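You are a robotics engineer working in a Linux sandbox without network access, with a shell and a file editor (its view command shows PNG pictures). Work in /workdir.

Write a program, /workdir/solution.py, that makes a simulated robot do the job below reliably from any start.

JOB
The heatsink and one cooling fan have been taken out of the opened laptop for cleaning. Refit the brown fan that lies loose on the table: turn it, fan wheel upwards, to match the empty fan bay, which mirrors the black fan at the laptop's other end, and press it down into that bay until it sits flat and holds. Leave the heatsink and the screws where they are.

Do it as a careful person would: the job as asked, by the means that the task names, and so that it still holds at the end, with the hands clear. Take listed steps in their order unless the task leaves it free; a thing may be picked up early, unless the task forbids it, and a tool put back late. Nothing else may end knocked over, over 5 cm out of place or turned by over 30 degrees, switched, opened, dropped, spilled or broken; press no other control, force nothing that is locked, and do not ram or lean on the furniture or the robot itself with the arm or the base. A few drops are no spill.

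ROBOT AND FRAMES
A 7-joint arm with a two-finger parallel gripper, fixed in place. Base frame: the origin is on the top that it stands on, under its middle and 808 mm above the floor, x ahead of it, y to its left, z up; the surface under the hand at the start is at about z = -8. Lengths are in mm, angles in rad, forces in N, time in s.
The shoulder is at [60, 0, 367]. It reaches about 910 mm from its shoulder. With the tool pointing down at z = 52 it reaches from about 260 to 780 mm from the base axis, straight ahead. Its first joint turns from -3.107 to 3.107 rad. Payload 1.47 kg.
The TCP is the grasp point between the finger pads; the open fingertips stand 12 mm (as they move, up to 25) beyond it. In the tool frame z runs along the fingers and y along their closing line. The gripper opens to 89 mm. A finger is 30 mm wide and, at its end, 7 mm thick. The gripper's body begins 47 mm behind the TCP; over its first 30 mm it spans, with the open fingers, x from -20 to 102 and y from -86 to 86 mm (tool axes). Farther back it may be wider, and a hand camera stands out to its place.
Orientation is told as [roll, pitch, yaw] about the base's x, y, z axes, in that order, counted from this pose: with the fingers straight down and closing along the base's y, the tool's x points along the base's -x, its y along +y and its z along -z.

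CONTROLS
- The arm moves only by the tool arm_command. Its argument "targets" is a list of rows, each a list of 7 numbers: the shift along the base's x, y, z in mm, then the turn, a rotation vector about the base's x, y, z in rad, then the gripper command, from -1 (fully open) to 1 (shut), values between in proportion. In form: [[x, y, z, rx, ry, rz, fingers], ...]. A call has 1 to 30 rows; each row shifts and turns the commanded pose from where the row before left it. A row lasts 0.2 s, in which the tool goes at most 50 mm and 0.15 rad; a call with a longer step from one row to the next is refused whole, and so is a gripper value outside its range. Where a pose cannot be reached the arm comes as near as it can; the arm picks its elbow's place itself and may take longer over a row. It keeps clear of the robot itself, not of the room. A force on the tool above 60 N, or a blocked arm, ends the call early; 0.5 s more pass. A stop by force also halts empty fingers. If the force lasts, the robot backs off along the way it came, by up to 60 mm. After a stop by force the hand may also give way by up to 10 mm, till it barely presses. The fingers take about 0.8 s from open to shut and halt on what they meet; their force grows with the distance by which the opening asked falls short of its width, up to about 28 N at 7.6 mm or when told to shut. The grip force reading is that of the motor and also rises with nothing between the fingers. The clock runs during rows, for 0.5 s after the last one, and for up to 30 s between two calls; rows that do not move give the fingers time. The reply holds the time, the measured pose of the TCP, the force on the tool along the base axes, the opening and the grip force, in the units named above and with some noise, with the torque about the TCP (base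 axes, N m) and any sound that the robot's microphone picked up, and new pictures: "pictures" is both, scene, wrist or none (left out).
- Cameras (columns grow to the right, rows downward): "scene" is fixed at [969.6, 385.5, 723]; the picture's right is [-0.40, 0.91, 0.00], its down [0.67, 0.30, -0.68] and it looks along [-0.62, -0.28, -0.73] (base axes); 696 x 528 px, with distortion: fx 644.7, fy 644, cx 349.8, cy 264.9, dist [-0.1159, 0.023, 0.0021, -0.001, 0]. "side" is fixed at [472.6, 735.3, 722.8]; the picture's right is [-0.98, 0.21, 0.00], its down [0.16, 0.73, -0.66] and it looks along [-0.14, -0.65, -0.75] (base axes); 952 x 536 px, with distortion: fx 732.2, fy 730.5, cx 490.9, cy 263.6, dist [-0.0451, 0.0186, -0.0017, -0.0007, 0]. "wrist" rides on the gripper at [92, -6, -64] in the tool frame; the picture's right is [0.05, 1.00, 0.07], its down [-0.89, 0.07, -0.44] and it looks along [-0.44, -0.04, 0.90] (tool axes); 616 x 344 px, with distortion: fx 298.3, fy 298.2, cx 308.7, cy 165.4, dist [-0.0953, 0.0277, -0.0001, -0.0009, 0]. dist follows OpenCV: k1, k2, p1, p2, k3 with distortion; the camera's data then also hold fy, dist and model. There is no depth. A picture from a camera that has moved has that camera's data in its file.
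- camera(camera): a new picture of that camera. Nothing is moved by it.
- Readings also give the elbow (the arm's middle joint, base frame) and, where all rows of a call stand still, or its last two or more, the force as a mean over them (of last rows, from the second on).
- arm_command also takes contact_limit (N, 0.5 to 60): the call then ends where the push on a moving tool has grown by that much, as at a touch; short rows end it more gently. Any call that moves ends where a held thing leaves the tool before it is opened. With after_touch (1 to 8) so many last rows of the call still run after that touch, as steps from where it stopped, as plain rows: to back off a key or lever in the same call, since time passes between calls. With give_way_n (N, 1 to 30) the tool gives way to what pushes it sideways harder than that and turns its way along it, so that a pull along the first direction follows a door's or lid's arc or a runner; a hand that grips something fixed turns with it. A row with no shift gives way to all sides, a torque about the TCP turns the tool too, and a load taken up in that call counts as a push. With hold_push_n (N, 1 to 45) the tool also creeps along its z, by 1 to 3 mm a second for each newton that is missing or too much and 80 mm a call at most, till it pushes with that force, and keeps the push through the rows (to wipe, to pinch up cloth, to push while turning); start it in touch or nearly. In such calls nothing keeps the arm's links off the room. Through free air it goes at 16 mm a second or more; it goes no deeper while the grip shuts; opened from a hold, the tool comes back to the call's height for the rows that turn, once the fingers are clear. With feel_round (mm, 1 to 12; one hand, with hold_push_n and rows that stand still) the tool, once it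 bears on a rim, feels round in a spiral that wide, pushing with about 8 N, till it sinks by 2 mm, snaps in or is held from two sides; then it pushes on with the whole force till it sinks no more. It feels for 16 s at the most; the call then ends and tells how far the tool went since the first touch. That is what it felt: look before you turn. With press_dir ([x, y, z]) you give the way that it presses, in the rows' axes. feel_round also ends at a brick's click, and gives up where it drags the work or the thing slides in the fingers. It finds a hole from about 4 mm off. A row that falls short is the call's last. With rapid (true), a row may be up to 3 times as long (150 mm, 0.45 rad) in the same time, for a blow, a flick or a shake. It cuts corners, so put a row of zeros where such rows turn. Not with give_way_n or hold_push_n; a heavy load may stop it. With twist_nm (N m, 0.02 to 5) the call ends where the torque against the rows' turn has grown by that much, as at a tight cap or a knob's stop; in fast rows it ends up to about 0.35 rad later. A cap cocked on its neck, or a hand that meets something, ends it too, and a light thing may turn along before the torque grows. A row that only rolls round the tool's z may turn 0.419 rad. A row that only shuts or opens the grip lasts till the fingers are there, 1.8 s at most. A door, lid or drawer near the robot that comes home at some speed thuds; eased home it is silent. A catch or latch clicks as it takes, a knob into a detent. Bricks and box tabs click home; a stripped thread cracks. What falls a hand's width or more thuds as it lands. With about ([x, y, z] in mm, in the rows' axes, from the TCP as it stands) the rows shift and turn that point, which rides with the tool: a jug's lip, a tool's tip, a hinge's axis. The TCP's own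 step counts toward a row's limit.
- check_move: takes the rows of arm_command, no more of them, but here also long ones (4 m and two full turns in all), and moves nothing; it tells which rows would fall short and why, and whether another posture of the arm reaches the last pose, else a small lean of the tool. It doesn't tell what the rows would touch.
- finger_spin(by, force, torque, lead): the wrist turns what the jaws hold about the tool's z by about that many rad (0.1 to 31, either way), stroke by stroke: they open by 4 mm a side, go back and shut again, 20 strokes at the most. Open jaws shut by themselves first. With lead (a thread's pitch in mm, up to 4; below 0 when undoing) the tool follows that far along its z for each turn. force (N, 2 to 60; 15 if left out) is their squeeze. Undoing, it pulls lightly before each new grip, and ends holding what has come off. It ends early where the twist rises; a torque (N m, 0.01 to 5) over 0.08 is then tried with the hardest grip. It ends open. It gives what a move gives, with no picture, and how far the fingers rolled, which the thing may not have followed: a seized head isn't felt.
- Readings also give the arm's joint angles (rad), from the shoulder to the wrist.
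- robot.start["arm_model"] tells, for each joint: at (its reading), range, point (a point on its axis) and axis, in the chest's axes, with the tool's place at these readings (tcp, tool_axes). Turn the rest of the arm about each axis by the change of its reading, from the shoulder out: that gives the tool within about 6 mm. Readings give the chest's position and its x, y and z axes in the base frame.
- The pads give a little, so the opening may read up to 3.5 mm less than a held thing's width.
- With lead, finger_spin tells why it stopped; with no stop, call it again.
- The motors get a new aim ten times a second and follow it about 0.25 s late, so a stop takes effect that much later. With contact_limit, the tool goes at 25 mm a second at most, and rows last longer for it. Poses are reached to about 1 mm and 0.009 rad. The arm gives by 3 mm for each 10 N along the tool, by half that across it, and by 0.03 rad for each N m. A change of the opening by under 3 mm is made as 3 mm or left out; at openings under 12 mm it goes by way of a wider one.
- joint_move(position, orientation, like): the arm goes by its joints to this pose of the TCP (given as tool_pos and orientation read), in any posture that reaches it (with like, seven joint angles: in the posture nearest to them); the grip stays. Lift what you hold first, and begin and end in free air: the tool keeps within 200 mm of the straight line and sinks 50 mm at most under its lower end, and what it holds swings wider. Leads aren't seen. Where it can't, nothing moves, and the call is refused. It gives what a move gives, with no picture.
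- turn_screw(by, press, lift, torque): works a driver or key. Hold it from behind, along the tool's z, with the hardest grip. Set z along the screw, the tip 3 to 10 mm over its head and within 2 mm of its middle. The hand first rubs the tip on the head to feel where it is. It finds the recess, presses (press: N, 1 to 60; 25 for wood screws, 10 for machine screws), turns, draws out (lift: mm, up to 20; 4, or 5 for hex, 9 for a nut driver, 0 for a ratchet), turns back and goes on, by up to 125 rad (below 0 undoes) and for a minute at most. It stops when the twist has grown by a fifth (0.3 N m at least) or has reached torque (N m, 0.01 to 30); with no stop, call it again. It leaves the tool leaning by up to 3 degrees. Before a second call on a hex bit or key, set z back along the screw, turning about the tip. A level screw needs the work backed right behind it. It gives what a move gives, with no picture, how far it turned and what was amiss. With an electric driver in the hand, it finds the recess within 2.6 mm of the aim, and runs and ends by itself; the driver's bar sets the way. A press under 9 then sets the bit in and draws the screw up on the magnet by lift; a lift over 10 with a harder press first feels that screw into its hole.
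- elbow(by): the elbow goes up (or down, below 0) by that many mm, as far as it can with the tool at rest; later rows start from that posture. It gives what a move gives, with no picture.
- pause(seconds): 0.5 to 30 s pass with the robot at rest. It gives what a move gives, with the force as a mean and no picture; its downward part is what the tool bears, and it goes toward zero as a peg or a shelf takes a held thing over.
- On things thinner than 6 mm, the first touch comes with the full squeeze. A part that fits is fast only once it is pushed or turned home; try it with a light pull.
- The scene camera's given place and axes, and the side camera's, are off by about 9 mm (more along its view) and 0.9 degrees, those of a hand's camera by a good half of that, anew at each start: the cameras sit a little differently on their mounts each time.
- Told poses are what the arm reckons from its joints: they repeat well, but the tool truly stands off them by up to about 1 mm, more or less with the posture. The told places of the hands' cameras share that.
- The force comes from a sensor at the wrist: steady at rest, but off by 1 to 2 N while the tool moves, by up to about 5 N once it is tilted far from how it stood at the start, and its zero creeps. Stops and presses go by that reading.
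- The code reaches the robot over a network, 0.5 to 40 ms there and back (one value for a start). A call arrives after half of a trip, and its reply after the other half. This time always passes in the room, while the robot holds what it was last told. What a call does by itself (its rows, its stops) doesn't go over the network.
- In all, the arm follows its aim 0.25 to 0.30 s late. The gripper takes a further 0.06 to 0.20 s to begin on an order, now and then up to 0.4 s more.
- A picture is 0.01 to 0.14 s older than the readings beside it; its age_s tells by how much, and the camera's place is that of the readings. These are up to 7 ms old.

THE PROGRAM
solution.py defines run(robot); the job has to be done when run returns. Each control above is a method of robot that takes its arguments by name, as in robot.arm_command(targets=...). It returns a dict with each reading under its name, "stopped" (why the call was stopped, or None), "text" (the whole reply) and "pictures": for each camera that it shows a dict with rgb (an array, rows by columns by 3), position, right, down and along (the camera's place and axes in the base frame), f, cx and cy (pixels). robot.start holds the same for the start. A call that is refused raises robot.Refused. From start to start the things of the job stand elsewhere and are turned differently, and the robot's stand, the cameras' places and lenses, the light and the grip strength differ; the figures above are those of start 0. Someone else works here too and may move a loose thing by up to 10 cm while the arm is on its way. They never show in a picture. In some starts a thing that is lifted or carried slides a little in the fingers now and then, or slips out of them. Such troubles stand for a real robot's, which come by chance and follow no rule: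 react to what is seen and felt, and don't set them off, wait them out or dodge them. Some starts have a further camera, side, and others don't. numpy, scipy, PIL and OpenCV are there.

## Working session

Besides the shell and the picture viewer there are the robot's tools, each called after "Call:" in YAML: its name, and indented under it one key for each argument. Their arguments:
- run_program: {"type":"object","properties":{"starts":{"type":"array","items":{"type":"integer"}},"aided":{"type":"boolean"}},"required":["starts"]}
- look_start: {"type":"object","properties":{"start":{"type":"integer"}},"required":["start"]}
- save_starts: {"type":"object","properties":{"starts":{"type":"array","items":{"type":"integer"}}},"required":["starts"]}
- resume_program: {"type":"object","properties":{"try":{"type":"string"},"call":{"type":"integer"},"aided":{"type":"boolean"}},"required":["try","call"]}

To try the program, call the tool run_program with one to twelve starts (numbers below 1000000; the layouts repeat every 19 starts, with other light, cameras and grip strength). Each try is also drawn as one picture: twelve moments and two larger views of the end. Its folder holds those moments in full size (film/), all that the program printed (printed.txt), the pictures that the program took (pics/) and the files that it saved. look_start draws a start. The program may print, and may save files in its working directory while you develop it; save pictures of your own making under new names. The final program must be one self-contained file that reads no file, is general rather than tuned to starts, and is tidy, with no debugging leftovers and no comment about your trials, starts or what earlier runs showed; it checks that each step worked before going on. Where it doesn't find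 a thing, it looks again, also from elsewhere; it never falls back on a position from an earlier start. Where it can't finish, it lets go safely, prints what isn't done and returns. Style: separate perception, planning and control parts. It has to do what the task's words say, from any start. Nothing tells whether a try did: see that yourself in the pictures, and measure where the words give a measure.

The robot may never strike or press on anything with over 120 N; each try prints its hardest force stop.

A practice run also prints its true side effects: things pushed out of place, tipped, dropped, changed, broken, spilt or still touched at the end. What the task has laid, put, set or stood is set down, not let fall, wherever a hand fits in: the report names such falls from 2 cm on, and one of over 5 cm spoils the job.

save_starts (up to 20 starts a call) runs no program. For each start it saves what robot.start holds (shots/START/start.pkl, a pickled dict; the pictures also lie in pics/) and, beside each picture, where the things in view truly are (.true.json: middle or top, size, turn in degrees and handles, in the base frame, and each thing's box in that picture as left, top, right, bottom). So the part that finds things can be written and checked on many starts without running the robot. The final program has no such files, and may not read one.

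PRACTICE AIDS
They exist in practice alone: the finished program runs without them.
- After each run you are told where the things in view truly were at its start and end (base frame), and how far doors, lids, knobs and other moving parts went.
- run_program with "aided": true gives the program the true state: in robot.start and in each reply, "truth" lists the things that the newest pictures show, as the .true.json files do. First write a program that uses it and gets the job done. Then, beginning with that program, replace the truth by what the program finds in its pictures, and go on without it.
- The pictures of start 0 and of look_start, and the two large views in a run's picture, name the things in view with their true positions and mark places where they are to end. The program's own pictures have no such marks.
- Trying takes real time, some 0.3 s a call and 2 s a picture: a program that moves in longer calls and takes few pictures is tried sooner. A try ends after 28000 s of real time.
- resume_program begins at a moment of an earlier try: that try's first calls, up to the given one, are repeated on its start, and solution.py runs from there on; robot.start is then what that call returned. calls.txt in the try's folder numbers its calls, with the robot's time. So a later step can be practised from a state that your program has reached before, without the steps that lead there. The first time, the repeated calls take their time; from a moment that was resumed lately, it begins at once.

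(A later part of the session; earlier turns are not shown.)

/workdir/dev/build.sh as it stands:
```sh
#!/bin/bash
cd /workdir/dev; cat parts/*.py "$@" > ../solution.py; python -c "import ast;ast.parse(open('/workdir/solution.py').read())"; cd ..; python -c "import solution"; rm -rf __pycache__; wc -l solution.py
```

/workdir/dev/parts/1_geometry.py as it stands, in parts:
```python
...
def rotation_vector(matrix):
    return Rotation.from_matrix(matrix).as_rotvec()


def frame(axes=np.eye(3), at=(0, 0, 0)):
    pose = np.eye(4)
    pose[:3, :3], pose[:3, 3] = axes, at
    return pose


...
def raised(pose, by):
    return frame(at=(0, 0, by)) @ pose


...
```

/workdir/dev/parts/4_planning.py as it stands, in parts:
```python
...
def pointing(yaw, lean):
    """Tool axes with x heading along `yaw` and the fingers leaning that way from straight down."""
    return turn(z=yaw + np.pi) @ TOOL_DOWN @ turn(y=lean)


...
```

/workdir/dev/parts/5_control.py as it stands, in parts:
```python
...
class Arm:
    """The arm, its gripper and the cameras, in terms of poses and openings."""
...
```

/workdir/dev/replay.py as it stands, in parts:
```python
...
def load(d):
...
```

Call:
run_program:
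  starts: [9,10,13,8]
  aided: true

```text
start 9: the program ran to its end; ended at 478 s after 339 calls; force stops 1, the hardest at 60 N; side effects: none; picture: runs/019_start9/film.png
truly, at the start (base frame, mm): opened laptop middle [271.0, 585.0, 6.0], turned -91.0 degrees; red antenna lead middle [252.0, 445.0, 10.0], turned to -0.0 degrees (shut 0.0, open 150.0); black cooling fan middle [246.0, 478.0, 6.0], turned -91.0 degrees; right fan wheel middle [254.0, 471.0, 6.0], turned to -0.0 degrees (shut 0.0, open 360.0); plastic pry card middle [207.0, 325.0, -5.0], turned 116.0 degrees; usb board connector latch middle [286.0, 505.0, 6.0], turned to -0.0 degrees (shut 0.0, open 90.0); usb board ribbon cable middle [303.0, 504.0, 4.0], turned to -0.0 degrees (shut 0.0, open 50.0); steel tweezers middle [351.0, 324.0, -1.0], turned -76.0 degrees; tweezers leg middle [341.0, 315.0, -1.0], turned to -0.0 degrees (shut 0.0, open 3.0); ssd screw middle [161.0, 543.0, 7.0], turned -91.0 degrees; sensor ribbon cable middle [299.0, 535.0, 4.0], turned to -0.0 degrees (shut 0.0, open 50.0); heatsink screw middle [140.0, 250.0, 0.0], turned -66.0 degrees; backlight ribbon cable middle [299.0, 545.0, 4.0], turned to -0.0 degrees (shut 0.0, open 50.0); screw dish middle [163.0, 233.0, 3.0], turned -66.0 degrees; heatsink screw middle [138.0, 233.0, 0.0], turned -66.0 degrees; keyboard connector latch middle [288.0, 571.0, 6.0], turned to -0.0 degrees (shut 0.0, open 90.0)
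truly, at the end (base frame, mm): opened laptop middle [272.0, 586.0, 6.0], turned -91.0 degrees; left fan wheel middle [115.0, 709.0, -3.0], turned to 135.9 degrees (shut 0.0, open 360.0); brown cooling fan middle [103.0, 706.0, -3.0], turned -92.0 degrees; laptop power button middle [181.0, 768.0, 7.0], slid to -0.0 (shut 0.0, open 1.0); memory shield middle [200.0, 618.0, 7.0], turned -91.0 degrees; teal ssd middle [163.0, 584.0, 7.0], turned -91.0 degrees; blue precision screwdriver middle [125.0, 599.0, 5.0], turned -6.0 degrees; white antenna lead middle [250.0, 782.0, -1.0], turned to 0.0 degrees (shut 0.0, open 150.0); audio board connector latch middle [290.0, 667.0, 6.0], turned to -0.0 degrees (shut 0.0, open 90.0); audio board ribbon cable middle [301.0, 668.0, 4.0], turned to -0.0 degrees (shut 0.0, open 50.0); touchpad connector latch middle [289.0, 609.0, 6.0], turned to -0.0 degrees (shut 0.0, open 90.0); laptop lid middle [274.0, 586.0, -3.0], turned to -0.0 degrees (shut 0.0, open 135.0); keyboard connector latch middle [289.0, 572.0, 6.0], turned to -0.0 degrees (shut 0.0, open 90.0); touchpad ribbon cable middle [313.0, 608.0, 4.0], turned to 0.0 degrees (shut 0.0, open 50.0); keyboard ribbon cable middle [312.0, 571.0, 4.0], turned to -0.0 degrees (shut 0.0, open 50.0); red screwdriver middle [293.0, 827.0, 2.0], turned 99.0 degrees
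truly, parts that move: red antenna lead turns from 0 (shut) to 150 (open) degrees: -0 at the start, -0 to -0 on the way, -0 at the end; right fan wheel turns from 0 (shut) to 360 (open) degrees: -0 at the start, -0 to -0 on the way, -0 at the end; usb board connector latch turns from 0 (shut) to 90 (open) degrees: -0 at the start, -0 to -0 on the way, -0 at the end; usb board ribbon cable turns from 0 (shut) to 50 (open) degrees: -0 at the start, -0 to -0 on the way, -0 at the end; tweezers leg turns from 0 (shut) to 3 (open) degrees: -0 at the start, -0 to -0 on the way, -0 at the end; sensor ribbon cable turns from 0 (shut) to 50 (open) degrees: -0 at the start, -0 to -0 on the way, -0 at the end; backlight ribbon cable turns from 0 (shut) to 50 (open) degrees: -0 at the start, -0 to -0 on the way, 0 at the end; keyboard connector latch turns from 0 (shut) to 90 (open) degrees: -0 at the start, -0 to -0 on the way, -0 at the end
Setback: a move ended early: stopped in row 5: the held thing left the tool; the commanded pose is now the measured one
Setback: the fingers did not get hold of the fan's sides
Setback: the fingers did not get hold of the fan's sides
Setback: the fingers did not get hold of the fan's sides
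Setback: the fingers did not get hold of the fan's sides
Setback: the fingers did not get hold of the fan's sides
Setback: the fingers did not get hold of the fan's sides
Setback: the fingers did not get hold of the fan's sides
Setback: the fingers did not get hold of the fan's sides
Setback: the fingers did not get hold of the fan's sides
Setback: the fingers did not get hold of the fan's sides
Setback: the fingers did not get hold of the fan's sides
Setback: the fingers did not get hold of the fan's sides
Setback: the fingers did not get hold of the fan's sides
Setback: the fingers did not get hold of the fan's sides
Setback: the fingers did not get hold of the fan's sides
Setback: the fingers did not get hold of the fan's sides
Setback: the fingers did not get hold of the fan's sides
Setback: the fingers did not get hold of the fan's sides
Setback: the fingers did not get hold of the fan's sides
Setback: the fingers did not get hold of the fan's sides
Setback: the fingers did not get hold of the fan's sides
Setback: the fingers did not get hold of the fan's sides
Setback: the fingers did not get hold of the fan's sides
Setback: the fingers did not get hold of the fan's sides
Setback: the fingers did not get hold of the fan's sides
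Setback: the fingers did not get hold of the fan's sides
Setback: the fingers did not get hold of the fan's sides
Setback: the fingers did not get hold of the fan's sides
Setback: the fingers did not get hold of the fan's sides
Setback: the fingers did not get hold of the fan's sides
Setback: the fingers did not get hold of the fan's sides
Setback: the fingers did not get hold of the fan's sides
Setback: the fingers did not get hold of the fan's sides
Setback: the fingers did not get hold of the fan's sides
Setback: the fingers did not get hold of the fan's sides
Setback: the fingers did not get hold of the fan's sides
Not done: the brown fan is not seated in its bay.

start 10: the program ran to its end; ended at 495 s after 274 calls; force stops 0; side effects: none; picture: runs/019_start10/film.png
truly, at the start (base frame, mm): opened laptop middle [474.0, 61.0, 7.0], turned -136.0 degrees; usb board ribbon cable middle [439.0, -18.0, 5.0], turned to -0.0 degrees (shut 0.0, open 50.0); usb board connector latch middle [428.0, -5.0, 7.0], turned to -0.0 degrees (shut 0.0, open 90.0); sensor ribbon cable middle [458.0, 6.0, 5.0], turned to -0.0 degrees (shut 0.0, open 50.0); steel tweezers middle [363.0, -104.0, -2.0], turned -146.0 degrees; tweezers leg middle [352.0, -99.0, -2.0], turned to -0.0 degrees (shut 0.0, open 3.0); backlight ribbon cable middle [465.0, 14.0, 5.0], turned to -0.0 degrees (shut 0.0, open 50.0); sensor connector latch middle [450.0, 14.0, 7.0], turned to -0.0 degrees (shut 0.0, open 90.0); keyboard ribbon cable middle [492.0, 23.0, 5.0], turned to -0.0 degrees (shut 0.0, open 50.0); backlight connector latch middle [457.0, 22.0, 7.0], turned to -0.0 degrees (shut 0.0, open 90.0); heatsink middle [682.0, -75.0, -3.0], turned -132.0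 degrees; right fan screw middle [415.0, 14.0, 7.0], turned -136.0 degrees; red antenna lead middle [361.0, -24.0, 10.0], turned to -0.0 degrees (shut 0.0, open 150.0); right fan wheel middle [381.0, -7.0, 6.0], turned to 0.0 degrees (shut 0.0, open 360.0); keyboard connector latch middle [476.0, 40.0, 7.0], turned to -0.0 degrees (shut 0.0, open 90.0); nylon spudger middle [325.0, -213.0, -3.0], turned 45.0 degrees
truly, at the end (base frame, mm): opened laptop middle [474.0, 61.0, 7.0], turned -136.0 degrees; brown cooling fan middle [540.0, 162.0, 6.0], turned -136.0 degrees; left fan wheel middle [551.0, 155.0, 6.0], turned to -4.4 degrees (shut 0.0, open 360.0); audio board connector latch middle [544.0, 107.0, 7.0], turned to -0.0 degrees (shut 0.0, open 90.0); audio board ribbon cable middle [552.0, 100.0, 5.0], turned to -0.0 degrees (shut 0.0, open 50.0); memory shield middle [445.0, 136.0, 7.0], turned -136.0 degrees; touchpad connector latch middle [502.0, 66.0, 7.0], turned to -0.0 degrees (shut 0.0, open 90.0); touchpad ribbon cable middle [518.0, 49.0, 5.0], turned to -0.0 degrees (shut 0.0, open 50.0); laptop lid middle [475.0, 60.0, -2.0], turned to -0.0 degrees (shut 0.0, open 135.0); laptop power button middle [537.0, 255.0, 6.0], slid to -0.0 (shut 0.0, open 1.0); white antenna lead middle [597.0, 217.0, 0.0], turned to -0.0 degrees (shut 0.0, open 150.0); keyboard connector latch middle [476.0, 40.0, 7.0], turned to -0.0 degrees (shut 0.0, open 90.0); teal ssd middle [396.0, 138.0, 6.0], turned -136.0 degrees; keyboard ribbon cable middle [492.0, 23.0, 5.0], turned to -0.0 degrees (shut 0.0, open 50.0); backlight ribbon cable middle [465.0, 14.0, 5.0], turned to -0.0 degrees (shut 0.0, open 50.0); sensor ribbon cable middle [458.0, 6.0, 5.0], turned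 to -0.0 degrees (shut 0.0, open 50.0)
truly, parts that move: usb board ribbon cable turns from 0 (shut) to 50 (open) degrees: -0 at the start, -0 to -0 on the way, -0 at the end; usb board connector latch turns from 0 (shut) to 90 (open) degrees: -0 at the start, -0 to -0 on the way, -0 at the end; sensor ribbon cable turns from 0 (shut) to 50 (open) degrees: -0 at the start, -0 to -0 on the way, -0 at the end; tweezers leg turns from 0 (shut) to 3 (open) degrees: -0 at the start, -0 to -0 on the way, -0 at the end; backlight ribbon cable turns from 0 (shut) to 50 (open) degrees: -0 at the start, -0 to -0 on the way, -0 at the end; sensor connector latch turns from 0 (shut) to 90 (open) degrees: -0 at the start, -0 to -0 on the way, -0 at the end; keyboard ribbon cable turns from 0 (shut) to 50 (open) degrees: -0 at the start, -0 to -0 on the way, -0 at the end; backlight connector latch turns from 0 (shut) to 90 (open) degrees: -0 at the start, -0 to -0 on the way, -0 at the end
Setback: a move ended early: stopped in row 5: the held thing left the tool; the commanded pose is now the measured one
Setback: a move ended early: stopped in row 8: the held thing left the tool; the commanded pose is now the measured one
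Setback: a move ended early: stopped in row 4: the held thing left the tool; the commanded pose is now the measured one
Setback: a move ended early: stopped in row 5: the held thing left the tool; the commanded pose is now the measured one
The brown fan has snapped into its bay and sits flat.

start 13: the program ran to its end; ended at 425 s after 250 calls; force stops 0; side effects: none; picture: runs/019_start13/film.png
truly, at the start (base frame, mm): opened laptop middle [394.0, 337.0, 8.0], turned 6.0 degrees; brown cooling fan middle [372.0, 73.0, -1.0], turned 4.0 degrees; left fan wheel middle [369.0, 85.0, -1.0], turned to 0.0 degrees (shut 0.0, open 360.0); blue precision screwdriver middle [398.0, 190.0, 7.0], turned 95.0 degrees; plastic pry card middle [640.0, 169.0, -3.0], turned 33.0 degrees; teal ssd middle [409.0, 229.0, 8.0], turned 6.0 degrees
truly, at the end (base frame, mm): opened laptop middle [395.0, 337.0, 8.0], turned 6.0 degrees; brown cooling fan middle [281.0, 298.0, 7.0], turned 7.0 degrees; laptop power button middle [226.0, 222.0, 8.0], slid to -0.0 (shut 0.0, open 1.0); left fan wheel middle [276.0, 309.0, 7.0], turned to -1.8 degrees (shut 0.0, open 360.0); white antenna lead middle [202.0, 289.0, 1.0], turned to 0.0 degrees (shut 0.0, open 150.0); audio board connector latch middle [312.0, 343.0, 8.0], turned to -0.0 degrees (shut 0.0, open 90.0); audio board ribbon cable middle [309.0, 354.0, 6.0], turned to -0.0 degrees (shut 0.0, open 50.0); memory shield middle [372.0, 261.0, 9.0], turned 6.0 degrees; teal ssd middle [410.0, 229.0, 8.0], turned 6.0 degrees; touchpad ribbon cable middle [367.0, 374.0, 5.0], turned to -0.0 degrees (shut 0.0, open 50.0); laptop lid middle [394.0, 338.0, -1.0], turned to -0.0 degrees (shut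 0.0, open 135.0); red screwdriver middle [161.0, 351.0, 3.0], turned -168.0 degrees; keyboard connector latch middle [406.0, 355.0, 8.0], turned to -0.0 degrees (shut 0.0, open 90.0); blue precision screwdriver middle [399.0, 196.0, 7.0], turned 87.0 degrees; keyboard ribbon cable middle [404.0, 378.0, 5.0], turned to -0.0 degrees (shut 0.0, open 50.0); ssd screw middle [450.0, 233.0, 9.0], turned 6.0 degrees
truly, parts that move: left fan wheel turns from 0 (shut) to 360 (open) degrees: 0 at the start, -4.2 to 1 on the way, -1.8 at the end; audio board ribbon cable turns from 0 (shut) to 50 (open) degrees: -0 at the start, -0 to -0 on the way, -0 at the end; touchpad ribbon cable turns from 0 (shut) to 50 (open) degrees: -0 at the start, -0 to -0 on the way, -0 at the end; white antenna lead turns from 0 (shut) to 150 (open) degrees: 0 at the start, 0 to 0 on the way, 0 at the end; laptop power button slides from 0 (shut) to 1 (open) mm: -0 at the start, -0 to -0 on the way, -0 at the end; laptop lid turns from 0 (shut) to 135 (open) degrees: -0 at the start, -0 to -0 on the way, -0 at the end; keyboard connector latch turns from 0 (shut) to 90 (open) degrees: -0 at the start, -0 to -0 on the way, -0 at the end; keyboard ribbon cable turns from 0 (shut) to 50 (open) degrees: -0 at the start, -0 to -0 on the way, -0 at the end
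Setback: a move ended early: stopped in row 8: the arm was blocked (arm near the robot's body); the commanded pose is now the measured one
Setback: a move ended early: stopped in row 2: the held thing left the tool; the commanded pose is now the measured one
Setback: a move ended early: stopped in row 8: the arm was blocked (arm near the robot's body); the commanded pose is now the measured one
The brown fan has snapped into its bay and sits flat.

start 8: the program ran to its end; ended at 363 s after 229 calls; force stops 0; side effects: none; picture: runs/019_start8/film.png
truly, at the start (base frame, mm): opened laptop middle [334.0, 640.0, 4.0], turned -93.0 degrees; plastic pry card middle [184.0, 431.0, -7.0], turned -67.0 degrees; blue precision screwdriver middle [190.0, 662.0, 3.0], turned -5.0 degrees; red antenna lead middle [310.0, 501.0, 8.0], turned to -0.0 degrees (shut 0.0, open 150.0); black cooling fan middle [305.0, 534.0, 4.0], turned -93.0 degrees; teal ssd middle [225.0, 642.0, 5.0], turned -93.0 degrees; right fan wheel middle [313.0, 527.0, 4.0], turned to -0.0 degrees (shut 0.0, open 360.0); usb board connector latch middle [347.0, 560.0, 4.0], turned to -0.0 degrees (shut 0.0, open 90.0); memory shield middle [262.0, 675.0, 5.0], turned -93.0 degrees; usb board ribbon cable middle [363.0, 559.0, 2.0], turned to -0.0 degrees (shut 0.0, open 50.0); screw dish middle [177.0, 274.0, 1.0], turned -91.0 degrees; left fan wheel middle [92.0, 708.0, -5.0], turned to 0.0 degrees (shut 0.0, open 360.0); sensor ribbon cable middle [361.0, 589.0, 2.0], turned to -0.0 degrees (shut 0.0, open 50.0); brown cooling fan middle [80.0, 707.0, -5.0], turned -95.0 degrees; backlight ribbon cable middle [361.0, 600.0, 2.0], turned to -0.0 degrees (shut 0.0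, open 50.0); keyboard connector latch middle [350.0, 626.0, 4.0], turned to -0.0 degrees (shut 0.0, open 90.0)
truly, at the end (base frame, mm): opened laptop middle [335.0, 641.0, 4.0], turned -93.0 degrees; memory shield middle [263.0, 676.0, 5.0], turned -93.0 degrees; brown cooling fan middle [314.0, 760.0, 4.0], turned -93.0 degrees; audio board connector latch middle [354.0, 721.0, 4.0], turned to -0.0 degrees (shut 0.0, open 90.0); left fan wheel middle [326.0, 762.0, 4.0], turned to 1.1 degrees (shut 0.0, open 360.0); audio board ribbon cable middle [366.0, 722.0, 2.0], turned to -0.0 degrees (shut 0.0, open 50.0); touchpad connector latch middle [352.0, 664.0, 4.0], turned to -0.0 degrees (shut 0.0, open 90.0); laptop lid middle [336.0, 641.0, -5.0], turned to -0.0 degrees (shut 0.0, open 135.0); touchpad ribbon cable middle [375.0, 662.0, 2.0], turned to -0.0 degrees (shut 0.0, open 50.0); teal ssd middle [225.0, 643.0, 5.0], turned -93.0 degrees; keyboard connector latch middle [351.0, 626.0, 4.0], turned to -0.0 degrees (shut 0.0, open 90.0); keyboard ribbon cable middle [374.0, 625.0, 2.0], turned to -0.0 degrees (shut 0.0, open 50.0); backlight connector latch middle [350.0, 601.0, 4.0], turned to -0.0 degrees (shut 0.0, open 90.0); laptop power button middle [248.0, 826.0, 5.0], slid to -0.0 (shut 0.0, open 1.0); backlight ribbon cable middle [361.0, 600.0, 2.0], turned to -0.0 degrees (shut 0.0, open 50.0); white antenna lead middle [318.0, 838.0, -3.0], turned to 0.0 degrees (shut 0.0, open 150.0)
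truly, parts that move: red antenna lead turns from 0 (shut) to 150 (open) degrees: -0 at the start, -0 to -0 on the way, -0 at the end; right fan wheel turns from 0 (shut) to 360 (open) degrees: -0 at the start, -0 to -0 on the way, -0 at the end; usb board connector latch turns from 0 (shut) to 90 (open) degrees: -0 at the start, -0 to -0 on the way, -0 at the end; usb board ribbon cable turns from 0 (shut) to 50 (open) degrees: -0 at the start, -0 to -0 on the way, -0 at the end; left fan wheel turns from 0 (shut) to 360 (open) degrees: 0 at the start, -0.3 to 1.6 on the way, 1.1 at the end; sensor ribbon cable turns from 0 (shut) to 50 (open) degrees: -0 at the start, -0 to -0 on the way, -0 at the end; backlight ribbon cable turns from 0 (shut) to 50 (open) degrees: -0 at the start, -0 to -0 on the way, -0 at the end; keyboard connector latch turns from 0 (shut) to 90 (open) degrees: -0 at the start, -0 to -0 on the way, -0 at the end
The brown fan has snapped into its bay and sits flat.
```

```bash
cd /workdir; grep -v "^   find\|let_go\|locate" runs/019_start9/out.txt | cut -c1-150 | sed -n 14,62p; grep -n "60 N\|above" runs/019_start9/out.txt | cut -c1-200; echo ======; grep -B6 -A5 "blocked" runs/019_start13/out.txt | grep -v "let_go\|locate" | cut -c1-150
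```

```text
   send 64.5 {'contact_limit': 3} [11.3, 661.0, 11.3] [0.0, 0.5, 0.0] 88.8 None stopped in row 24: the force on the tool changed b 
   send 67.3 {} [11.7, 660.7, 13.6] [0.0, 1.3, 2.1] 83.2 None  
DROP -160
   send 72.7 {} [89.1, 710.1, 44.0] [0.3, 0.9, -0.2] 88.8 None  
   send 75.4 {} [89.8, 710.1, 58.1] [0.0, 0.2, -0.2] 0.0 None  
   TRUE ([88.0, 709.0, -3.0], -93.0, 0) [-4.24, -158.7, -8.73] [0.1, -0.1, -2.2]
pick_fan 79.8
   grips [(3.1, 0.35)]
   send 87.9 {'contact_limit': 3} [91.6, 713.8, 15.6] [-0.3, 0.5, 0.0] 88.8 None stopped in row 20: the force on the tool changed b 
   send 91.2 {} [92.0, 718.3, 28.4] [-0.5, 0.5, 10.5] 0.0 None  
   send 93.3 {} [92.4, 718.0, 28.6] [0.4, 0.4, 0.0] 88.8 None  
   TRUE ([73.0, 725.0, -3.0], -99.0, 0) [-19.5, -173.36, -8.54] [0.0, 0.2, -7.8]
pick_fan 96.4
   grips [(3.1, 0.35)]
   send 105.7 {'contact_limit': 3} [76.8, 728.8, 11.5] [0.1, 0.8, 0.8] 88.8 None stopped in row 25: the force on the tool changed b 
   send 108.5 {} [77.0, 728.0, 13.8] [-1.0, 0.9, 0.8] 83.2 None  
DROP -151
   send 112.9 {} [99.1, 709.0, 43.2] [0.1, 0.2, -0.4] 88.8 None  
   send 115.6 {} [99.1, 709.3, 58.5] [0.1, 0.6, -0.3] 0.0 None  
   TRUE ([96.0, 705.0, -3.0], -92.0, 0) [-1.02, -150.36, -8.37] [0.3, 0.2, -0.9]
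pick_fan 120.0
   grips [(3.1, 0.35)]
   send 126.4 {'contact_limit': 3} [98.1, 709.6, 24.2] [-0.6, 0.1, 0.7] 88.8 None stopped in row 12: the force on the tool changed b 
   TRUE ([96.0, 705.0, -3.0], -92.0, 0) [-1.05, -150.59, -8.47] [0.1, 0.1, -0.9]
pick_fan 129.5
   grips [(3.1, 0.35)]
   send 135.4 {'contact_limit': 3} [98.2, 710.0, 25.1] [-1.0, 0.4, 0.9] 88.8 None stopped in row 10: the force on the tool changed b 
   TRUE ([96.0, 705.0, -3.0], -92.0, 0) [-0.68, -150.43, -8.4] [0.2, 0.0, -0.9]
pick_fan 138.5
   grips [(3.1, 0.35)]
   send 143.9 {'contact_limit': 3} [99.2, 710.5, 26.6] [0.0, 0.4, 0.1] 88.8 None stopped in row 8: the force on the tool changed by 
   TRUE ([96.0, 705.0, -3.0], -92.0, 0) [-0.75, -150.44, -8.11] [0.1, -0.0, -0.9]
pick_fan 147.0
   grips [(3.1, 0.35)]
   send 153.1 {'contact_limit': 3} [98.3, 710.8, 24.8] [-0.8, 0.3, 1.1] 88.8 None stopped in row 11: the force on the tool changed b 
   TRUE ([96.0, 705.0, -3.0], -92.0, 0) [-0.9, -150.3, -8.31] [0.1, 0.1, -0.9]
pick_fan 156.2
   grips [(3.1, 0.35)]
   send 162.3 {'contact_limit': 3} [98.6, 711.0, 25.7] [-0.9, 0.3, 0.2] 88.8 None stopped in row 10: the force on the tool changed b 
   TRUE ([96.0, 705.0, -3.0], -92.0, 0) [-0.76, -150.27, -8.31] [0.1, 0.0, -0.9]
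pick_fan 165.4
   grips [(3.1, 0.35)]
   send 171.9 {'contact_limit': 3} [99.5, 709.7, 23.7] [-0.8, -0.4, 0.5] 88.8 None stopped in row 13: the force on the tool changed b 
   TRUE ([96.0, 705.0, -3.0], -92.0, 0) [-0.82, -150.25, -8.19] [0.1, 0.1, -0.9]
pick_fan 175.0
   grips [(3.1, 0.35)]
   send 181.1 {'contact_limit': 3} [98.3, 709.9, 24.7] [-0.4, 0.2, 0.4] 88.8 None stopped in row 10: the force on the tool changed b 
   TRUE ([96.0, 705.0, -3.0], -92.0, 0) [-0.96, -150.35, -8.21] [0.1, 0.0, -0.9]
pick_fan 184.2
======
   send 111.2 {} [293.5, 158.9, 15.6] [-0.2, 0.1, -0.2] 69.1 None  
DROP -144
   send 116.1 {} [295.8, 161.1, 46.7] [-0.1, -0.2, -0.2] 75.1 None  
   send 119.1 {} [296.0, 161.3, 61.6] [-0.1, 0.2, -0.5] 0.0 None  
   send 124.2 {} [267.3, 134.3, 86.2] [0.0, 0.2, -0.5] 88.3 None stopped in row 8: the arm was blocked (arm near th 
   find 21 FAN [0.14, 0.89, 0.3, 0.64] [298.17, 139.89, 0.83] [0.2, -0.5, 8.5] 0.3s
   TRUE ([298.0, 139.0, -1.0], 9.0, 0) [0.36, -160.24, -9.01] [0.2, -0.5, 2.2]
pick_fan 127.8
--
   send 156.5 {} [297.2, 144.3, 15.8] [-0.4, 0.0, -0.2] 68.8 None  
DROP -137
   send 160.8 {} [293.8, 167.8, 46.3] [-0.5, 0.2, -0.4] 74.8 None  
   send 163.6 {} [294.6, 168.1, 61.8] [-0.6, 0.1, -0.5] 0.0 None  
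   send 168.7 {} [266.9, 140.4, 86.1] [-0.6, -0.1, -0.3] 88.8 None stopped in row 8: the arm was blocked (arm near th 
   find 25 FAN [0.05, 0.17, 0.22, 0.13] None 0.4s
   TRUE ([277.0, 280.0, 10.0], 2.0, 4) [0.11, -136.32, 15.32] [-0.0, 0.0, 0.3]
   find 26 FAN [0.05, 0.92, 0.41, 0.22] [277.69, 280.94, 12.19] [-3.3, 0.6, 2.1] 0.6s
```

```bash
cd /workdir; grep  "send" runs/019_start9/out.txt | grep -v "tool changed\|None  $" | cut -c1-200; grep -B3 -A3 "send.*{} .*force" runs/019_start9/out.txt | cut -c1-200; echo; for s in 10 13 8; do echo == $s; grep "DROP\|TRUE\|left the" runs/019_start$s/out.txt | cut -c1-110; done; ls runs/019_start9/pics | tail -3
```

```text
   send 51.4 {} [31.8, 710.7, 43.3] [0.3, 0.6, -0.5] 0.0 None stopped in row 5: the held thing left the tool; th 
   send 441.3 {} [104.6, 713.7, 28.2] [0.0, 0.1, 1.2] 0.0 None stopped in row 1: the force on the tool passed its 
   grips [(3.1, 0.35)]
   find 88 FAN [0.96, 0.96, 0.96, 0.48] [96.14, 705.25, -0.2] [0.4, -0.2, -91.5] 0.4s
   send 437.6 {'contact_limit': 3} [99.5, 709.8, 15.1] [-1.2, 0.2, 0.9] 89.1 None stopped in row 21: the force on the tool changed b 
   send 441.3 {} [104.6, 713.7, 28.2] [0.0, 0.1, 1.2] 0.0 None stopped in row 1: the force on the tool passed its 
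   send 442.8 {} [103.1, 714.1, 28.5] [-0.1, 0.4, -0.4] 88.8 None  
let_go 442.8
locate_fan 444.4

== 10
   TRUE ([323.0, 300.0, -3.0], -132.0, 0) [60.26, -249.86, -7.64] [-0.3, 0.7, 4.5]
DROP -160
   TRUE ([431.0, 276.0, 1.0], -139.0, 6) [-0.75, -157.46, -4.75] [-0.3, -5.7, -2.4]
DROP -151
   TRUE ([437.0, 271.0, 1.0], -141.0, 6) [-1.37, -150.17, -4.88] [-0.3, -5.5, -4.4]
DROP -144
   TRUE ([434.0, 269.0, 0.0], -135.0, 6) [1.93, -150.57, -5.24] [-0.2, -5.4, 0.7]
   send 136.7 {} [439.9, 266.0, 48.3] [0.0, 0.0, 0.4] 10.2 None stopped in row 5: the held thing left the tool
   TRUE ([436.0, 269.0, 0.0], -136.0, 5) [0.11, -149.75, -5.24] [-0.3, -4.7, 0.1]
DROP -137
   TRUE ([447.0, 259.0, 5.0], -139.0, 12) [-0.42, -134.98, -0.56] [12.0, 0.7, -2.8]
DROP -122
   TRUE ([455.0, 251.0, 6.0], -138.0, 15) [-0.21, -123.63, 1.0] [14.5, 0.6, -1.8]
DROP -108
   TRUE ([462.0, 243.0, 8.0], -138.0, 18) [0.47, -112.88, 2.74] [17.5, 0.4, -2.5]
   send 243.2 {} [489.7, 215.1, 44.0] [-0.4, -0.3, 0.2] 45.4 None stopped in row 8: the held thing left the to
   TRUE ([489.0, 214.0, 12.0], -137.0, 4) [0.68, -72.91, 6.14] [-4.1, 0.1, -0.8]
   send 265.8 {} [494.0, 209.7, 44.0] [-0.5, -0.5, 0.2] 58.2 None stopped in row 4: the held thing left the to
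   TRUE ([489.0, 213.0, 12.0], -137.0, 4) [1.17, -71.8, 5.96] [-3.9, -0.0, -1.3]
DROP -80
   TRUE ([485.0, 217.0, 12.0], -137.0, 4) [1.62, -78.2, 6.41] [-3.9, 0.0, -0.8]
DROP -62
   TRUE ([496.0, 204.0, 11.0], -138.0, 5) [2.72, -60.11, 5.08] [-4.8, 1.1, -1.4]
DROP -46
   TRUE ([510.0, 194.0, 9.0], -137.0, 2) [-0.03, -43.69, 3.32] [-1.7, 1.8, -1.1]
   send 367.8 {} [513.4, 188.6, 46.4] [-0.5, -0.3, -0.1] 55.0 None stopped in row 5: the held thing left the t
   TRUE ([510.0, 194.0, 9.0], -139.0, 2) [0.21, -43.58, 3.58] [-1.6, 2.1, -2.6]
DROP -30
   TRUE ([520.0, 183.0, 9.0], -137.0, 4) [0.21, -28.68, 3.03] [-4.4, -0.2, -0.5]
DROP -15
   TRUE ([532.0, 172.0, 8.0], -138.0, 3) [-0.37, -12.73, 2.21] [-3.6, -0.2, -2.0]
DROP -7
   TRUE ([537.0, 166.0, 8.0], -138.0, 3) [0.06, -4.84, 1.88] [-3.1, 0.1, -1.7]
   TRUE ([541.0, 162.0, 6.0], -136.0, 1) [-0.33, 0.18, -0.56] [-0.2, -0.2, 0.1]
   TRUE ([540.0, 162.0, 6.0], -136.0, 1) [0.17, 0.01, -0.37] [-0.2, -0.3, 0.1]
== 13
   TRUE ([372.0, 73.0, -1.0], 4.0, 0) [66.95, -233.55, -8.68] [0.1, -0.3, -2.2]
DROP -160
   TRUE ([296.0, 142.0, -1.0], 4.0, 0) [-1.69, -157.32, -9.14] [0.4, -0.8, -2.7]
DROP -151
   TRUE ([293.0, 153.0, -1.0], 6.0, 0) [-0.05, -150.94, 15.29] [-0.0, -0.2, 0.3]
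   TRUE ([293.0, 153.0, -1.0], 6.0, 0) [-2.63, -146.03, -8.72] [0.2, -0.6, -0.2]
DROP -144
   TRUE ([298.0, 139.0, -1.0], 9.0, 0) [0.36, -160.24, -9.01] [0.2, -0.5, 2.2]
   send 138.9 {} [297.0, 145.4, 15.1] [-0.5, 0.1, -0.2] 80.0 None stopped in row 2: the held thing left the to
   TRUE ([298.0, 139.0, -1.0], 9.0, 0) [0.28, -160.0, -8.85] [0.3, -0.6, 2.5]
DROP -137
   TRUE ([277.0, 280.0, 10.0], 2.0, 4) [0.11, -136.32, 15.32] [-0.0, 0.0, 0.3]
   TRUE ([277.0, 280.0, 10.0], 2.0, 4) [-4.83, -17.52, 2.43] [-3.6, 0.5, -4.3]
DROP -122
   TRUE ([294.0, 174.0, 8.0], 3.0, 14) [0.24, -125.1, 0.51] [15.0, -0.2, -3.4]
DROP -108
   TRUE ([293.0, 177.0, 9.0], 2.0, 15) [-0.06, -122.13, 0.84] [15.8, -0.0, -4.1]
DROP -80
   TRUE ([291.0, 219.0, 15.0], 5.0, 4) [2.44, -80.0, 6.53] [-3.5, 0.5, -1.4]
DROP -62
   TRUE ([287.0, 237.0, 13.0], 6.0, 6) [-0.16, -60.87, 5.0] [-4.3, 2.2, -0.2]
DROP -46
   TRUE ([285.0, 254.0, 11.0], 4.0, 3) [0.55, -44.27, 3.4] [-1.8, 2.7, -2.2]
DROP -30
   TRUE ([283.0, 271.0, 10.0], 5.0, 4) [0.17, -26.85, 2.77] [-4.0, 0.3, -1.9]
DROP -15
   TRUE ([282.0, 284.0, 10.0], 5.0, 3) [0.15, -13.54, 2.33] [-3.6, 0.1, -2.0]
DROP -7
   TRUE ([282.0, 291.0, 10.0], 5.0, 3) [0.52, -5.95, 1.95] [-3.1, 0.4, -2.1]
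   TRUE ([281.0, 298.0, 7.0], 7.0, 0) [0.15, 0.37, -0.6] [0.1, 0.7, 0.5]
   TRUE ([281.0, 298.0, 7.0], 7.0, 0) [0.03, 0.07, -0.34] [0.0, 0.4, 0.6]
== 8
   TRUE ([80.0, 707.0, -5.0], -95.0, 0) [61.99, -231.52, -8.28] [-0.1, 0.0, -2.6]
DROP -160
   TRUE ([154.0, 766.0, -5.0], -93.0, 0) [-0.5, -159.78, -8.53] [-0.2, -0.1, -0.2]
DROP -151
   TRUE ([161.0, 766.0, -5.0], -93.0, 0) [-0.37, -152.14, -8.65] [-0.0, -0.1, -0.4]
DROP -144
   TRUE ([143.0, 769.0, -5.0], -101.0, 0) [-2.45, -170.75, -8.67] [-0.2, 0.1, -8.3]
DROP -137
   TRUE ([175.0, 766.0, 3.0], -94.0, 12) [-1.02, -138.96, -0.76] [11.3, 0.1, -0.8]
DROP -122
   TRUE ([192.0, 763.0, 5.0], -93.0, 15) [0.88, -122.52, 1.18] [14.5, 0.1, -0.4]
DROP -108
   TRUE ([207.0, 763.0, 8.0], -94.0, 20) [0.1, -107.3, 4.59] [19.6, 0.2, -0.8]
DROP -80
   TRUE ([235.0, 762.0, 11.0], -93.0, 4) [0.17, -78.61, 6.87] [-4.3, 0.5, -0.5]
DROP -62
   TRUE ([253.0, 763.0, 9.0], -95.0, 5) [-1.06, -60.13, 5.88] [-5.3, 2.1, -1.8]
DROP -46
   TRUE ([268.0, 761.0, 7.0], -93.0, 3) [0.39, -45.54, 3.8] [-2.2, 2.2, -0.3]
DROP -30
   TRUE ([284.0, 761.0, 7.0], -93.0, 5) [-0.43, -29.44, 3.21] [-4.7, 0.3, -0.5]
DROP -15
   TRUE ([299.0, 759.0, 6.0], -93.0, 4) [1.33, -14.51, 2.47] [-3.7, 0.1, -0.4]
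DROP -7
   TRUE ([306.0, 759.0, 6.0], -93.0, 3) [0.64, -7.55, 2.04] [-3.3, 0.3, -0.1]
   TRUE ([314.0, 759.0, 3.0], -93.0, 0) [0.31, -0.22, -0.47] [-0.1, 0.6, -0.4]
   TRUE ([314.0, 760.0, 4.0], -93.0, 0) [-0.06, 0.12, -0.22] [-0.0, 0.4, -0.5]
375_wrist.png
377_wrist.json
377_wrist.png
```

View /workdir/runs/019_start9/film.png

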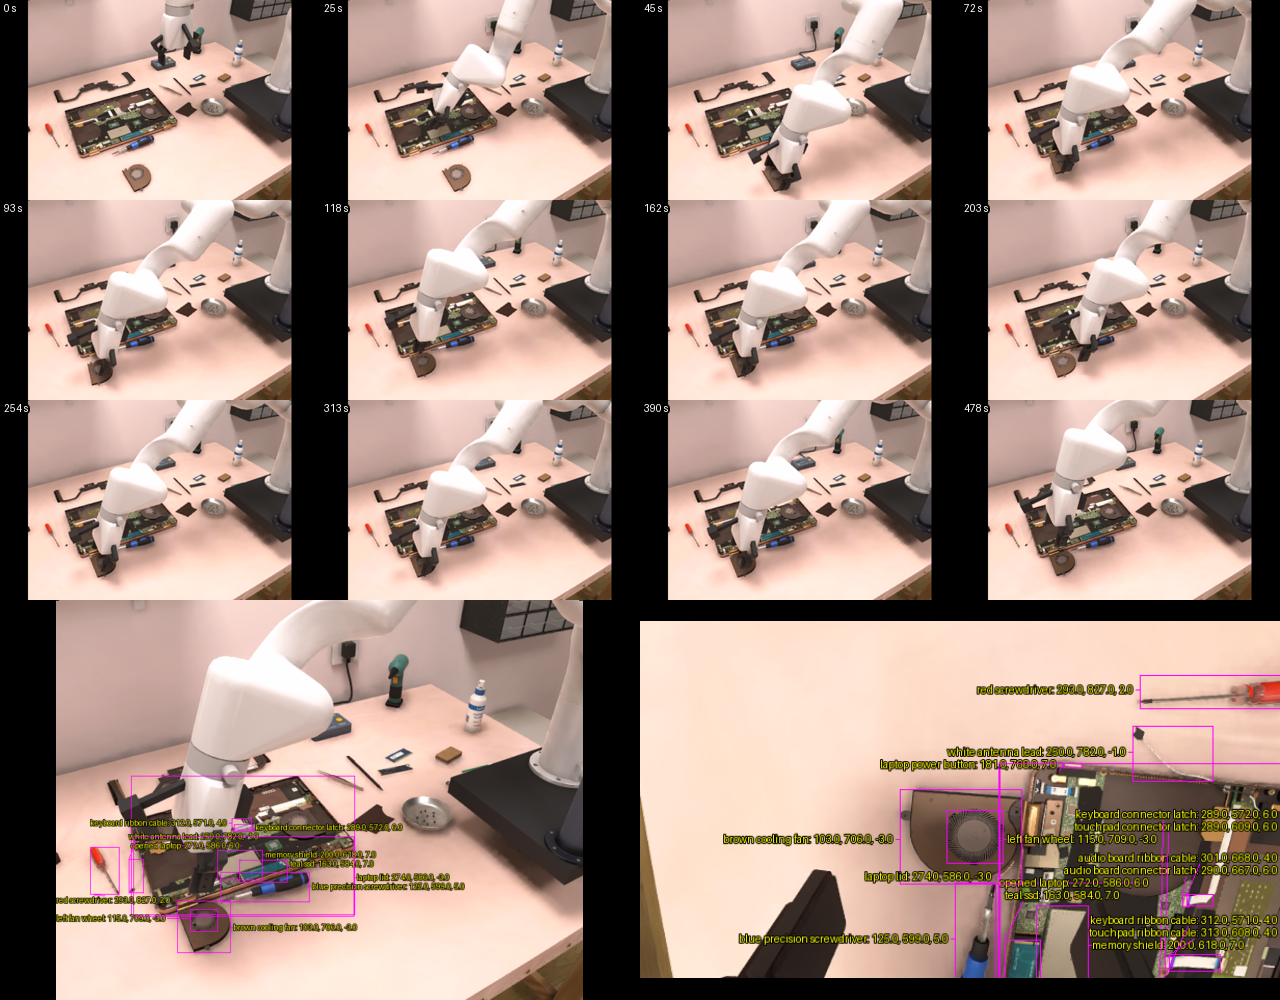

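```bash
cd /workdir/dev; python - <<'E'
import pickle,numpy as np
L=pickle.load(open('../runs/019_start13/log.pkl','rb'))
for i in range(11,30):
    l=L[i]; p=np.array(l['pos']); print(i,l['tag'],l['pos'],round(np.hypot(p[0]-60,p[1])),l['ori'],l['q'])
s=pickle.load(open('../shots/13/start.pkl','rb'))
m=s['arm_model']; print(m)
E
cat > probe.py <<'E'


def run(robot):
    a=Arm(robot)
    for az in (0.0,0.6,1.2,-0.6):
      for z in (15,90,190):
        for yaw,lean in ((0,0),(1.57,0),(0,-0.2),(0,-0.35),(2.6,0)):
            if (az,z)!=(0.6,15) and yaw: continue
            P=lambda r:frame(pointing(az+yaw,lean),(60+r*np.cos(az),r*np.sin(az),z))
            ps=[a.pose,raised(P(400),100)]+[P(r) for r in range(360,90,-10)]
            rows=[[*map(float,np.r_[b[:3,3]-c[:3,3],rotation_vector(b[:3,:3]@c[:3,:3].T)]),-1] for c,b in zip(ps,ps[1:])]
            t=robot.check_move(targets=rows)['text']
            print(az,z,yaw,lean,t[:150].replace('\n',' | '))
E
./build.sh probe.py
```

```text
11 side [307.0, 221.1, 51.2] 332 [-0.009, 0.003, -2.259] [0.728, 0.312, 0.009, 2.717, 0.054, 0.108, -0.202]
12 wrist [374.0, 70.6, 150.0] 322 [0.003, 0.0, -2.901] [0.436, -0.12, -0.225, 2.775, -0.065, 0.483, 0.03]
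13 wrist [325.5, 59.8, 46.5] 272 [0.0, -0.002, -2.904] [0.318, 0.26, 0.012, 2.89, 0.403, -0.007, -0.311]
14 wrist [372.8, 80.0, 36.0] 323 [0.007, 0.003, -1.497] [0.161, 0.37, 0.031, 2.73, -0.239, 0.037, -1.215]
15 wrist [260.5, 112.5, 74.8] 230 [-0.002, 0.004, -2.606] [0.279, 0.016, 0.22, 3.074, -0.028, 0.049, -0.009]
16 wrist [296.1, 148.2, 35.5] 279 [0.002, -0.005, -1.51] [0.48, 0.333, -0.07, 2.836, -0.609, -0.031, -0.607]
17 wrist [258.9, 120.6, 74.6] 233 [0.004, -0.003, -2.585] [-0.019, 0.028, 0.487, 3.053, -0.246, 0.07, 0.157]
18 wrist [297.6, 142.6, 149.7] 277 [-0.005, -0.002, -2.574] [0.031, -0.307, 0.593, 2.911, 0.361, 0.517, -0.283]
19 wrist [255.3, 124.4, 47.8] 232 [0.0, 0.002, -2.566] [0.637, 0.223, -0.253, 2.998, -0.635, -0.093, 0.449]
20 wrist [293.1, 159.1, 36.4] 282 [0.0, 0.002, -1.461] [0.293, 0.351, 0.073, 2.775, -0.993, 0.03, -0.325]
21 wrist [258.8, 126.9, 74.6] 236 [-0.002, 0.0, -2.555] [-0.084, 0.038, 0.557, 3.044, -0.283, 0.068, 0.169]
22 wrist [297.8, 145.7, 35.2] 279 [0.002, 0.002, -1.426] [0.173, 0.363, 0.12, 2.759, -1.143, 0.045, -0.288]
23 wrist [259.1, 113.0, 50.8] 229 [-0.005, 0.003, -2.611] [0.527, 0.211, -0.253, 2.986, -0.838, -0.079, 0.585]
24 wrist [297.7, 146.2, 36.2] 279 [0.004, -0.002, -1.414] [0.176, 0.358, 0.122, 2.763, -1.133, 0.049, -0.304]
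25 wrist [258.8, 134.1, 74.8] 240 [0.002, 0.0, -2.536] [0.183, 0.042, 0.34, 3.033, -0.222, 0.072, 0.14]
26 wrist [295.7, 157.1, 149.2] 283 [0.002, 0.0, -2.536] [0.176, -0.267, 0.475, 2.899, 0.251, 0.494, -0.192]
27 wrist [251.9, 241.3, 61.5] 308 [-0.002, 0.002, -2.226] [0.417, 0.26, 0.335, 2.773, -0.602, 0.145, 0.424]
28 wrist [277.8, 287.1, 46.4] 360 [-0.009, -0.065, -1.534] [0.361, 0.447, 0.452, 2.524, -0.74, 0.347, -0.113]
29 wrist [259.0, 146.9, 74.5] 247 [0.0, -0.002, -2.492] [-0.086, 0.075, 0.581, 2.995, -0.449, 0.096, 0.291]
{'at': [0.0672, 0.21782, -0.35587, 2.19109, 0.11048, 0.74805, 2.77856], 'range': [[-3.05433, 3.05433], [-2.02458, 2.05949], [-3.05433, 3.05433], [-0.05236, 3.15905], [-3.05433, 3.05433], [-1.65806, 3.10669], [-3.05433, 3.05433]], 'point': [[60.0, 0.0, 0.0], [60.0, 0.0, 0.0], [123.2, 4.2, 286.1], [172.3, -10.8, 275.5], [446.2, -105.4, 77.1], [446.2, -105.4, 77.1], [517.4, -132.4, -19.8]], 'axis': [[0.0, 0.0, 1.0], [-0.0671, 0.9977, 0.0], [0.2156, 0.0145, 0.9764], [0.2765, 0.9581, -0.0753], [0.6368, -0.2413, -0.7323], [0.3541, 0.9352, -0.0002], [0.0009, -0.0006, -1.0]], 'slides': [False, False, False, False, False, False, False], 'tcp': [517.5, -132.5, -169.6], 'tool_axes': [[-1.0, -0.001, -0.0009], [-0.001, 1.0, -0.0006], [0.0009, -0.0006, -1.0]]}
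864 solution.py
```

Call:
run_program:
  starts: [13]
  aided: true

```text
start 13: the program ran to its end; ended at 1 s after 38 calls; force stops 0; side effects: none; picture: runs/020_start13/film.png
truly, at the start (base frame, mm): opened laptop middle [394.0, 337.0, 8.0], turned 6.0 degrees; brown cooling fan middle [372.0, 73.0, -1.0], turned 4.0 degrees; left fan wheel middle [369.0, 85.0, -1.0], turned to 0.0 degrees (shut 0.0, open 360.0); blue precision screwdriver middle [398.0, 190.0, 7.0], turned 95.0 degrees; plastic pry card middle [640.0, 169.0, -3.0], turned 33.0 degrees; teal ssd middle [409.0, 229.0, 8.0], turned 6.0 degrees
truly, at the end (base frame, mm): opened laptop middle [394.0, 337.0, 8.0], turned 6.0 degrees; brown cooling fan middle [372.0, 73.0, -1.0], turned 4.0 degrees; left fan wheel middle [369.0, 85.0, -1.0], turned to 0.0 degrees (shut 0.0, open 360.0); plastic pry card middle [640.0, 169.0, -3.0], turned 33.0 degrees; blue precision screwdriver middle [398.0, 190.0, 7.0], turned 95.0 degrees; teal ssd middle [409.0, 229.0, 8.0], turned 6.0 degrees
truly, parts that move: left fan wheel turns from 0 (shut) to 360 (open) degrees: 0 at the start, 0 to 0 on the way, 0 at the end
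ould fall short: row 1, 2, 3, 4, 5, 6, 7, 8, 9, 10, 11, 12, 13, 14, 15, 16, 17, 18, 19, 20, 21, 22, 23, 24, 25, 26, 27, 28 (row 1: joint 7 at its end
1.2 90 0 0 would fall short: row 1, 2, 3, 4, 5, 6, 7, 8, 9, 10, 11, 12, 13, 14, 15, 16, 17, 18, 19, 20, 21, 22, 23, 24, 25, 26, 27, 28 (row 1: joint 2, 7 at its 
1.2 90 0 -0.2 would fall short: row 1, 2, 3, 4, 5, 6, 7, 8, 9, 10, 11, 12, 13, 14, 15, 16, 17, 18, 19, 20, 21, 22, 23, 24, 25, 26, 27, 28 (row 1: joint 2, 7 at its 
1.2 90 0 -0.35 would fall short: row 1, 2, 3, 4, 5, 6, 7, 8, 9, 10, 11, 12, 13, 14, 15, 16, 17, 18, 19, 20, 21, 22, 23, 24, 25, 26, 27, 28 (row 1: joint 2, 7 at its 
1.2 190 0 0 would fall short: row 1, 2, 3, 4, 5, 6, 7, 8, 9, 10, 11, 12, 13, 14, 15, 16, 17, 18, 19, 20, 21, 22, 23, 24, 25, 26, 27, 28 (row 1: joint 2, 7 at its 
1.2 190 0 -0.2 would fall short: row 1, 2, 3, 4, 5, 6, 7, 8, 9, 10, 11, 12, 13, 14, 15, 16, 17, 18, 19, 20, 21, 22, 23, 24, 25, 26, 27, 28 (row 1: joint 2, 7 at its 
1.2 190 0 -0.35 would fall short: row 1, 2, 3, 4, 5, 6, 7, 8, 9, 10, 11, 12, 13, 14, 15, 16, 17, 18, 19, 20, 21, 22, 23, 24, 25, 26, 27, 28 (row 1: joint 2, 7 at its 
-0.6 15 0 0 would fall short: row 21, 22, 23, 24, 25, 26, 27, 28 (row 21: the arm would meet the robot's body; short by 10.0 mm and 0.0 rad; no clear posture reac
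-0.6 15 0 -0.2 would fall short: row 25, 26, 27, 28 (row 25: the arm would meet the robot's body; short by 6.0 mm and 0.0 rad; no clear posture reaches the last pose
-0.6 15 0 -0.35 would fall short: row 26, 27, 28 (row 26: the arm would meet the robot's body; short by 8.0 mm and 0.0 rad; no clear posture reaches the last pose fro
-0.6 90 0 0 would fall short: row 20, 22, 23, 24, 25, 26, 27, 28 (row 20: the arm would meet the robot's body; short by 8.0 mm and 0.0 rad; no clear posture reach
-0.6 90 0 -0.2 would fall short: row 24, 25, 26, 27, 28 (row 24: the arm would meet the robot's body; short by 10.0 mm and 0.0 rad; no clear posture reaches the last
-0.6 90 0 -0.35 would fall short: row 24, 25, 26, 27, 28 (row 24: the arm would meet the robot's body; short by 11.0 mm and 0.0 rad; no clear posture reaches the last
-0.6 190 0 0 would fall short: row 24, 25, 26, 27, 28 (row 24: joint 2, 4 at its end (1 is at the shoulder); short by 7.0 mm and 0.0 rad; no clear posture reaches 
-0.6 190 0 -0.2 would fall short: row 28 (row 28: the arm would meet the robot's body; short by 6.0 mm and 0.0 rad; another posture of the arm reaches the last pose)
-0.6 190 0 -0.35 every row is in reach
```

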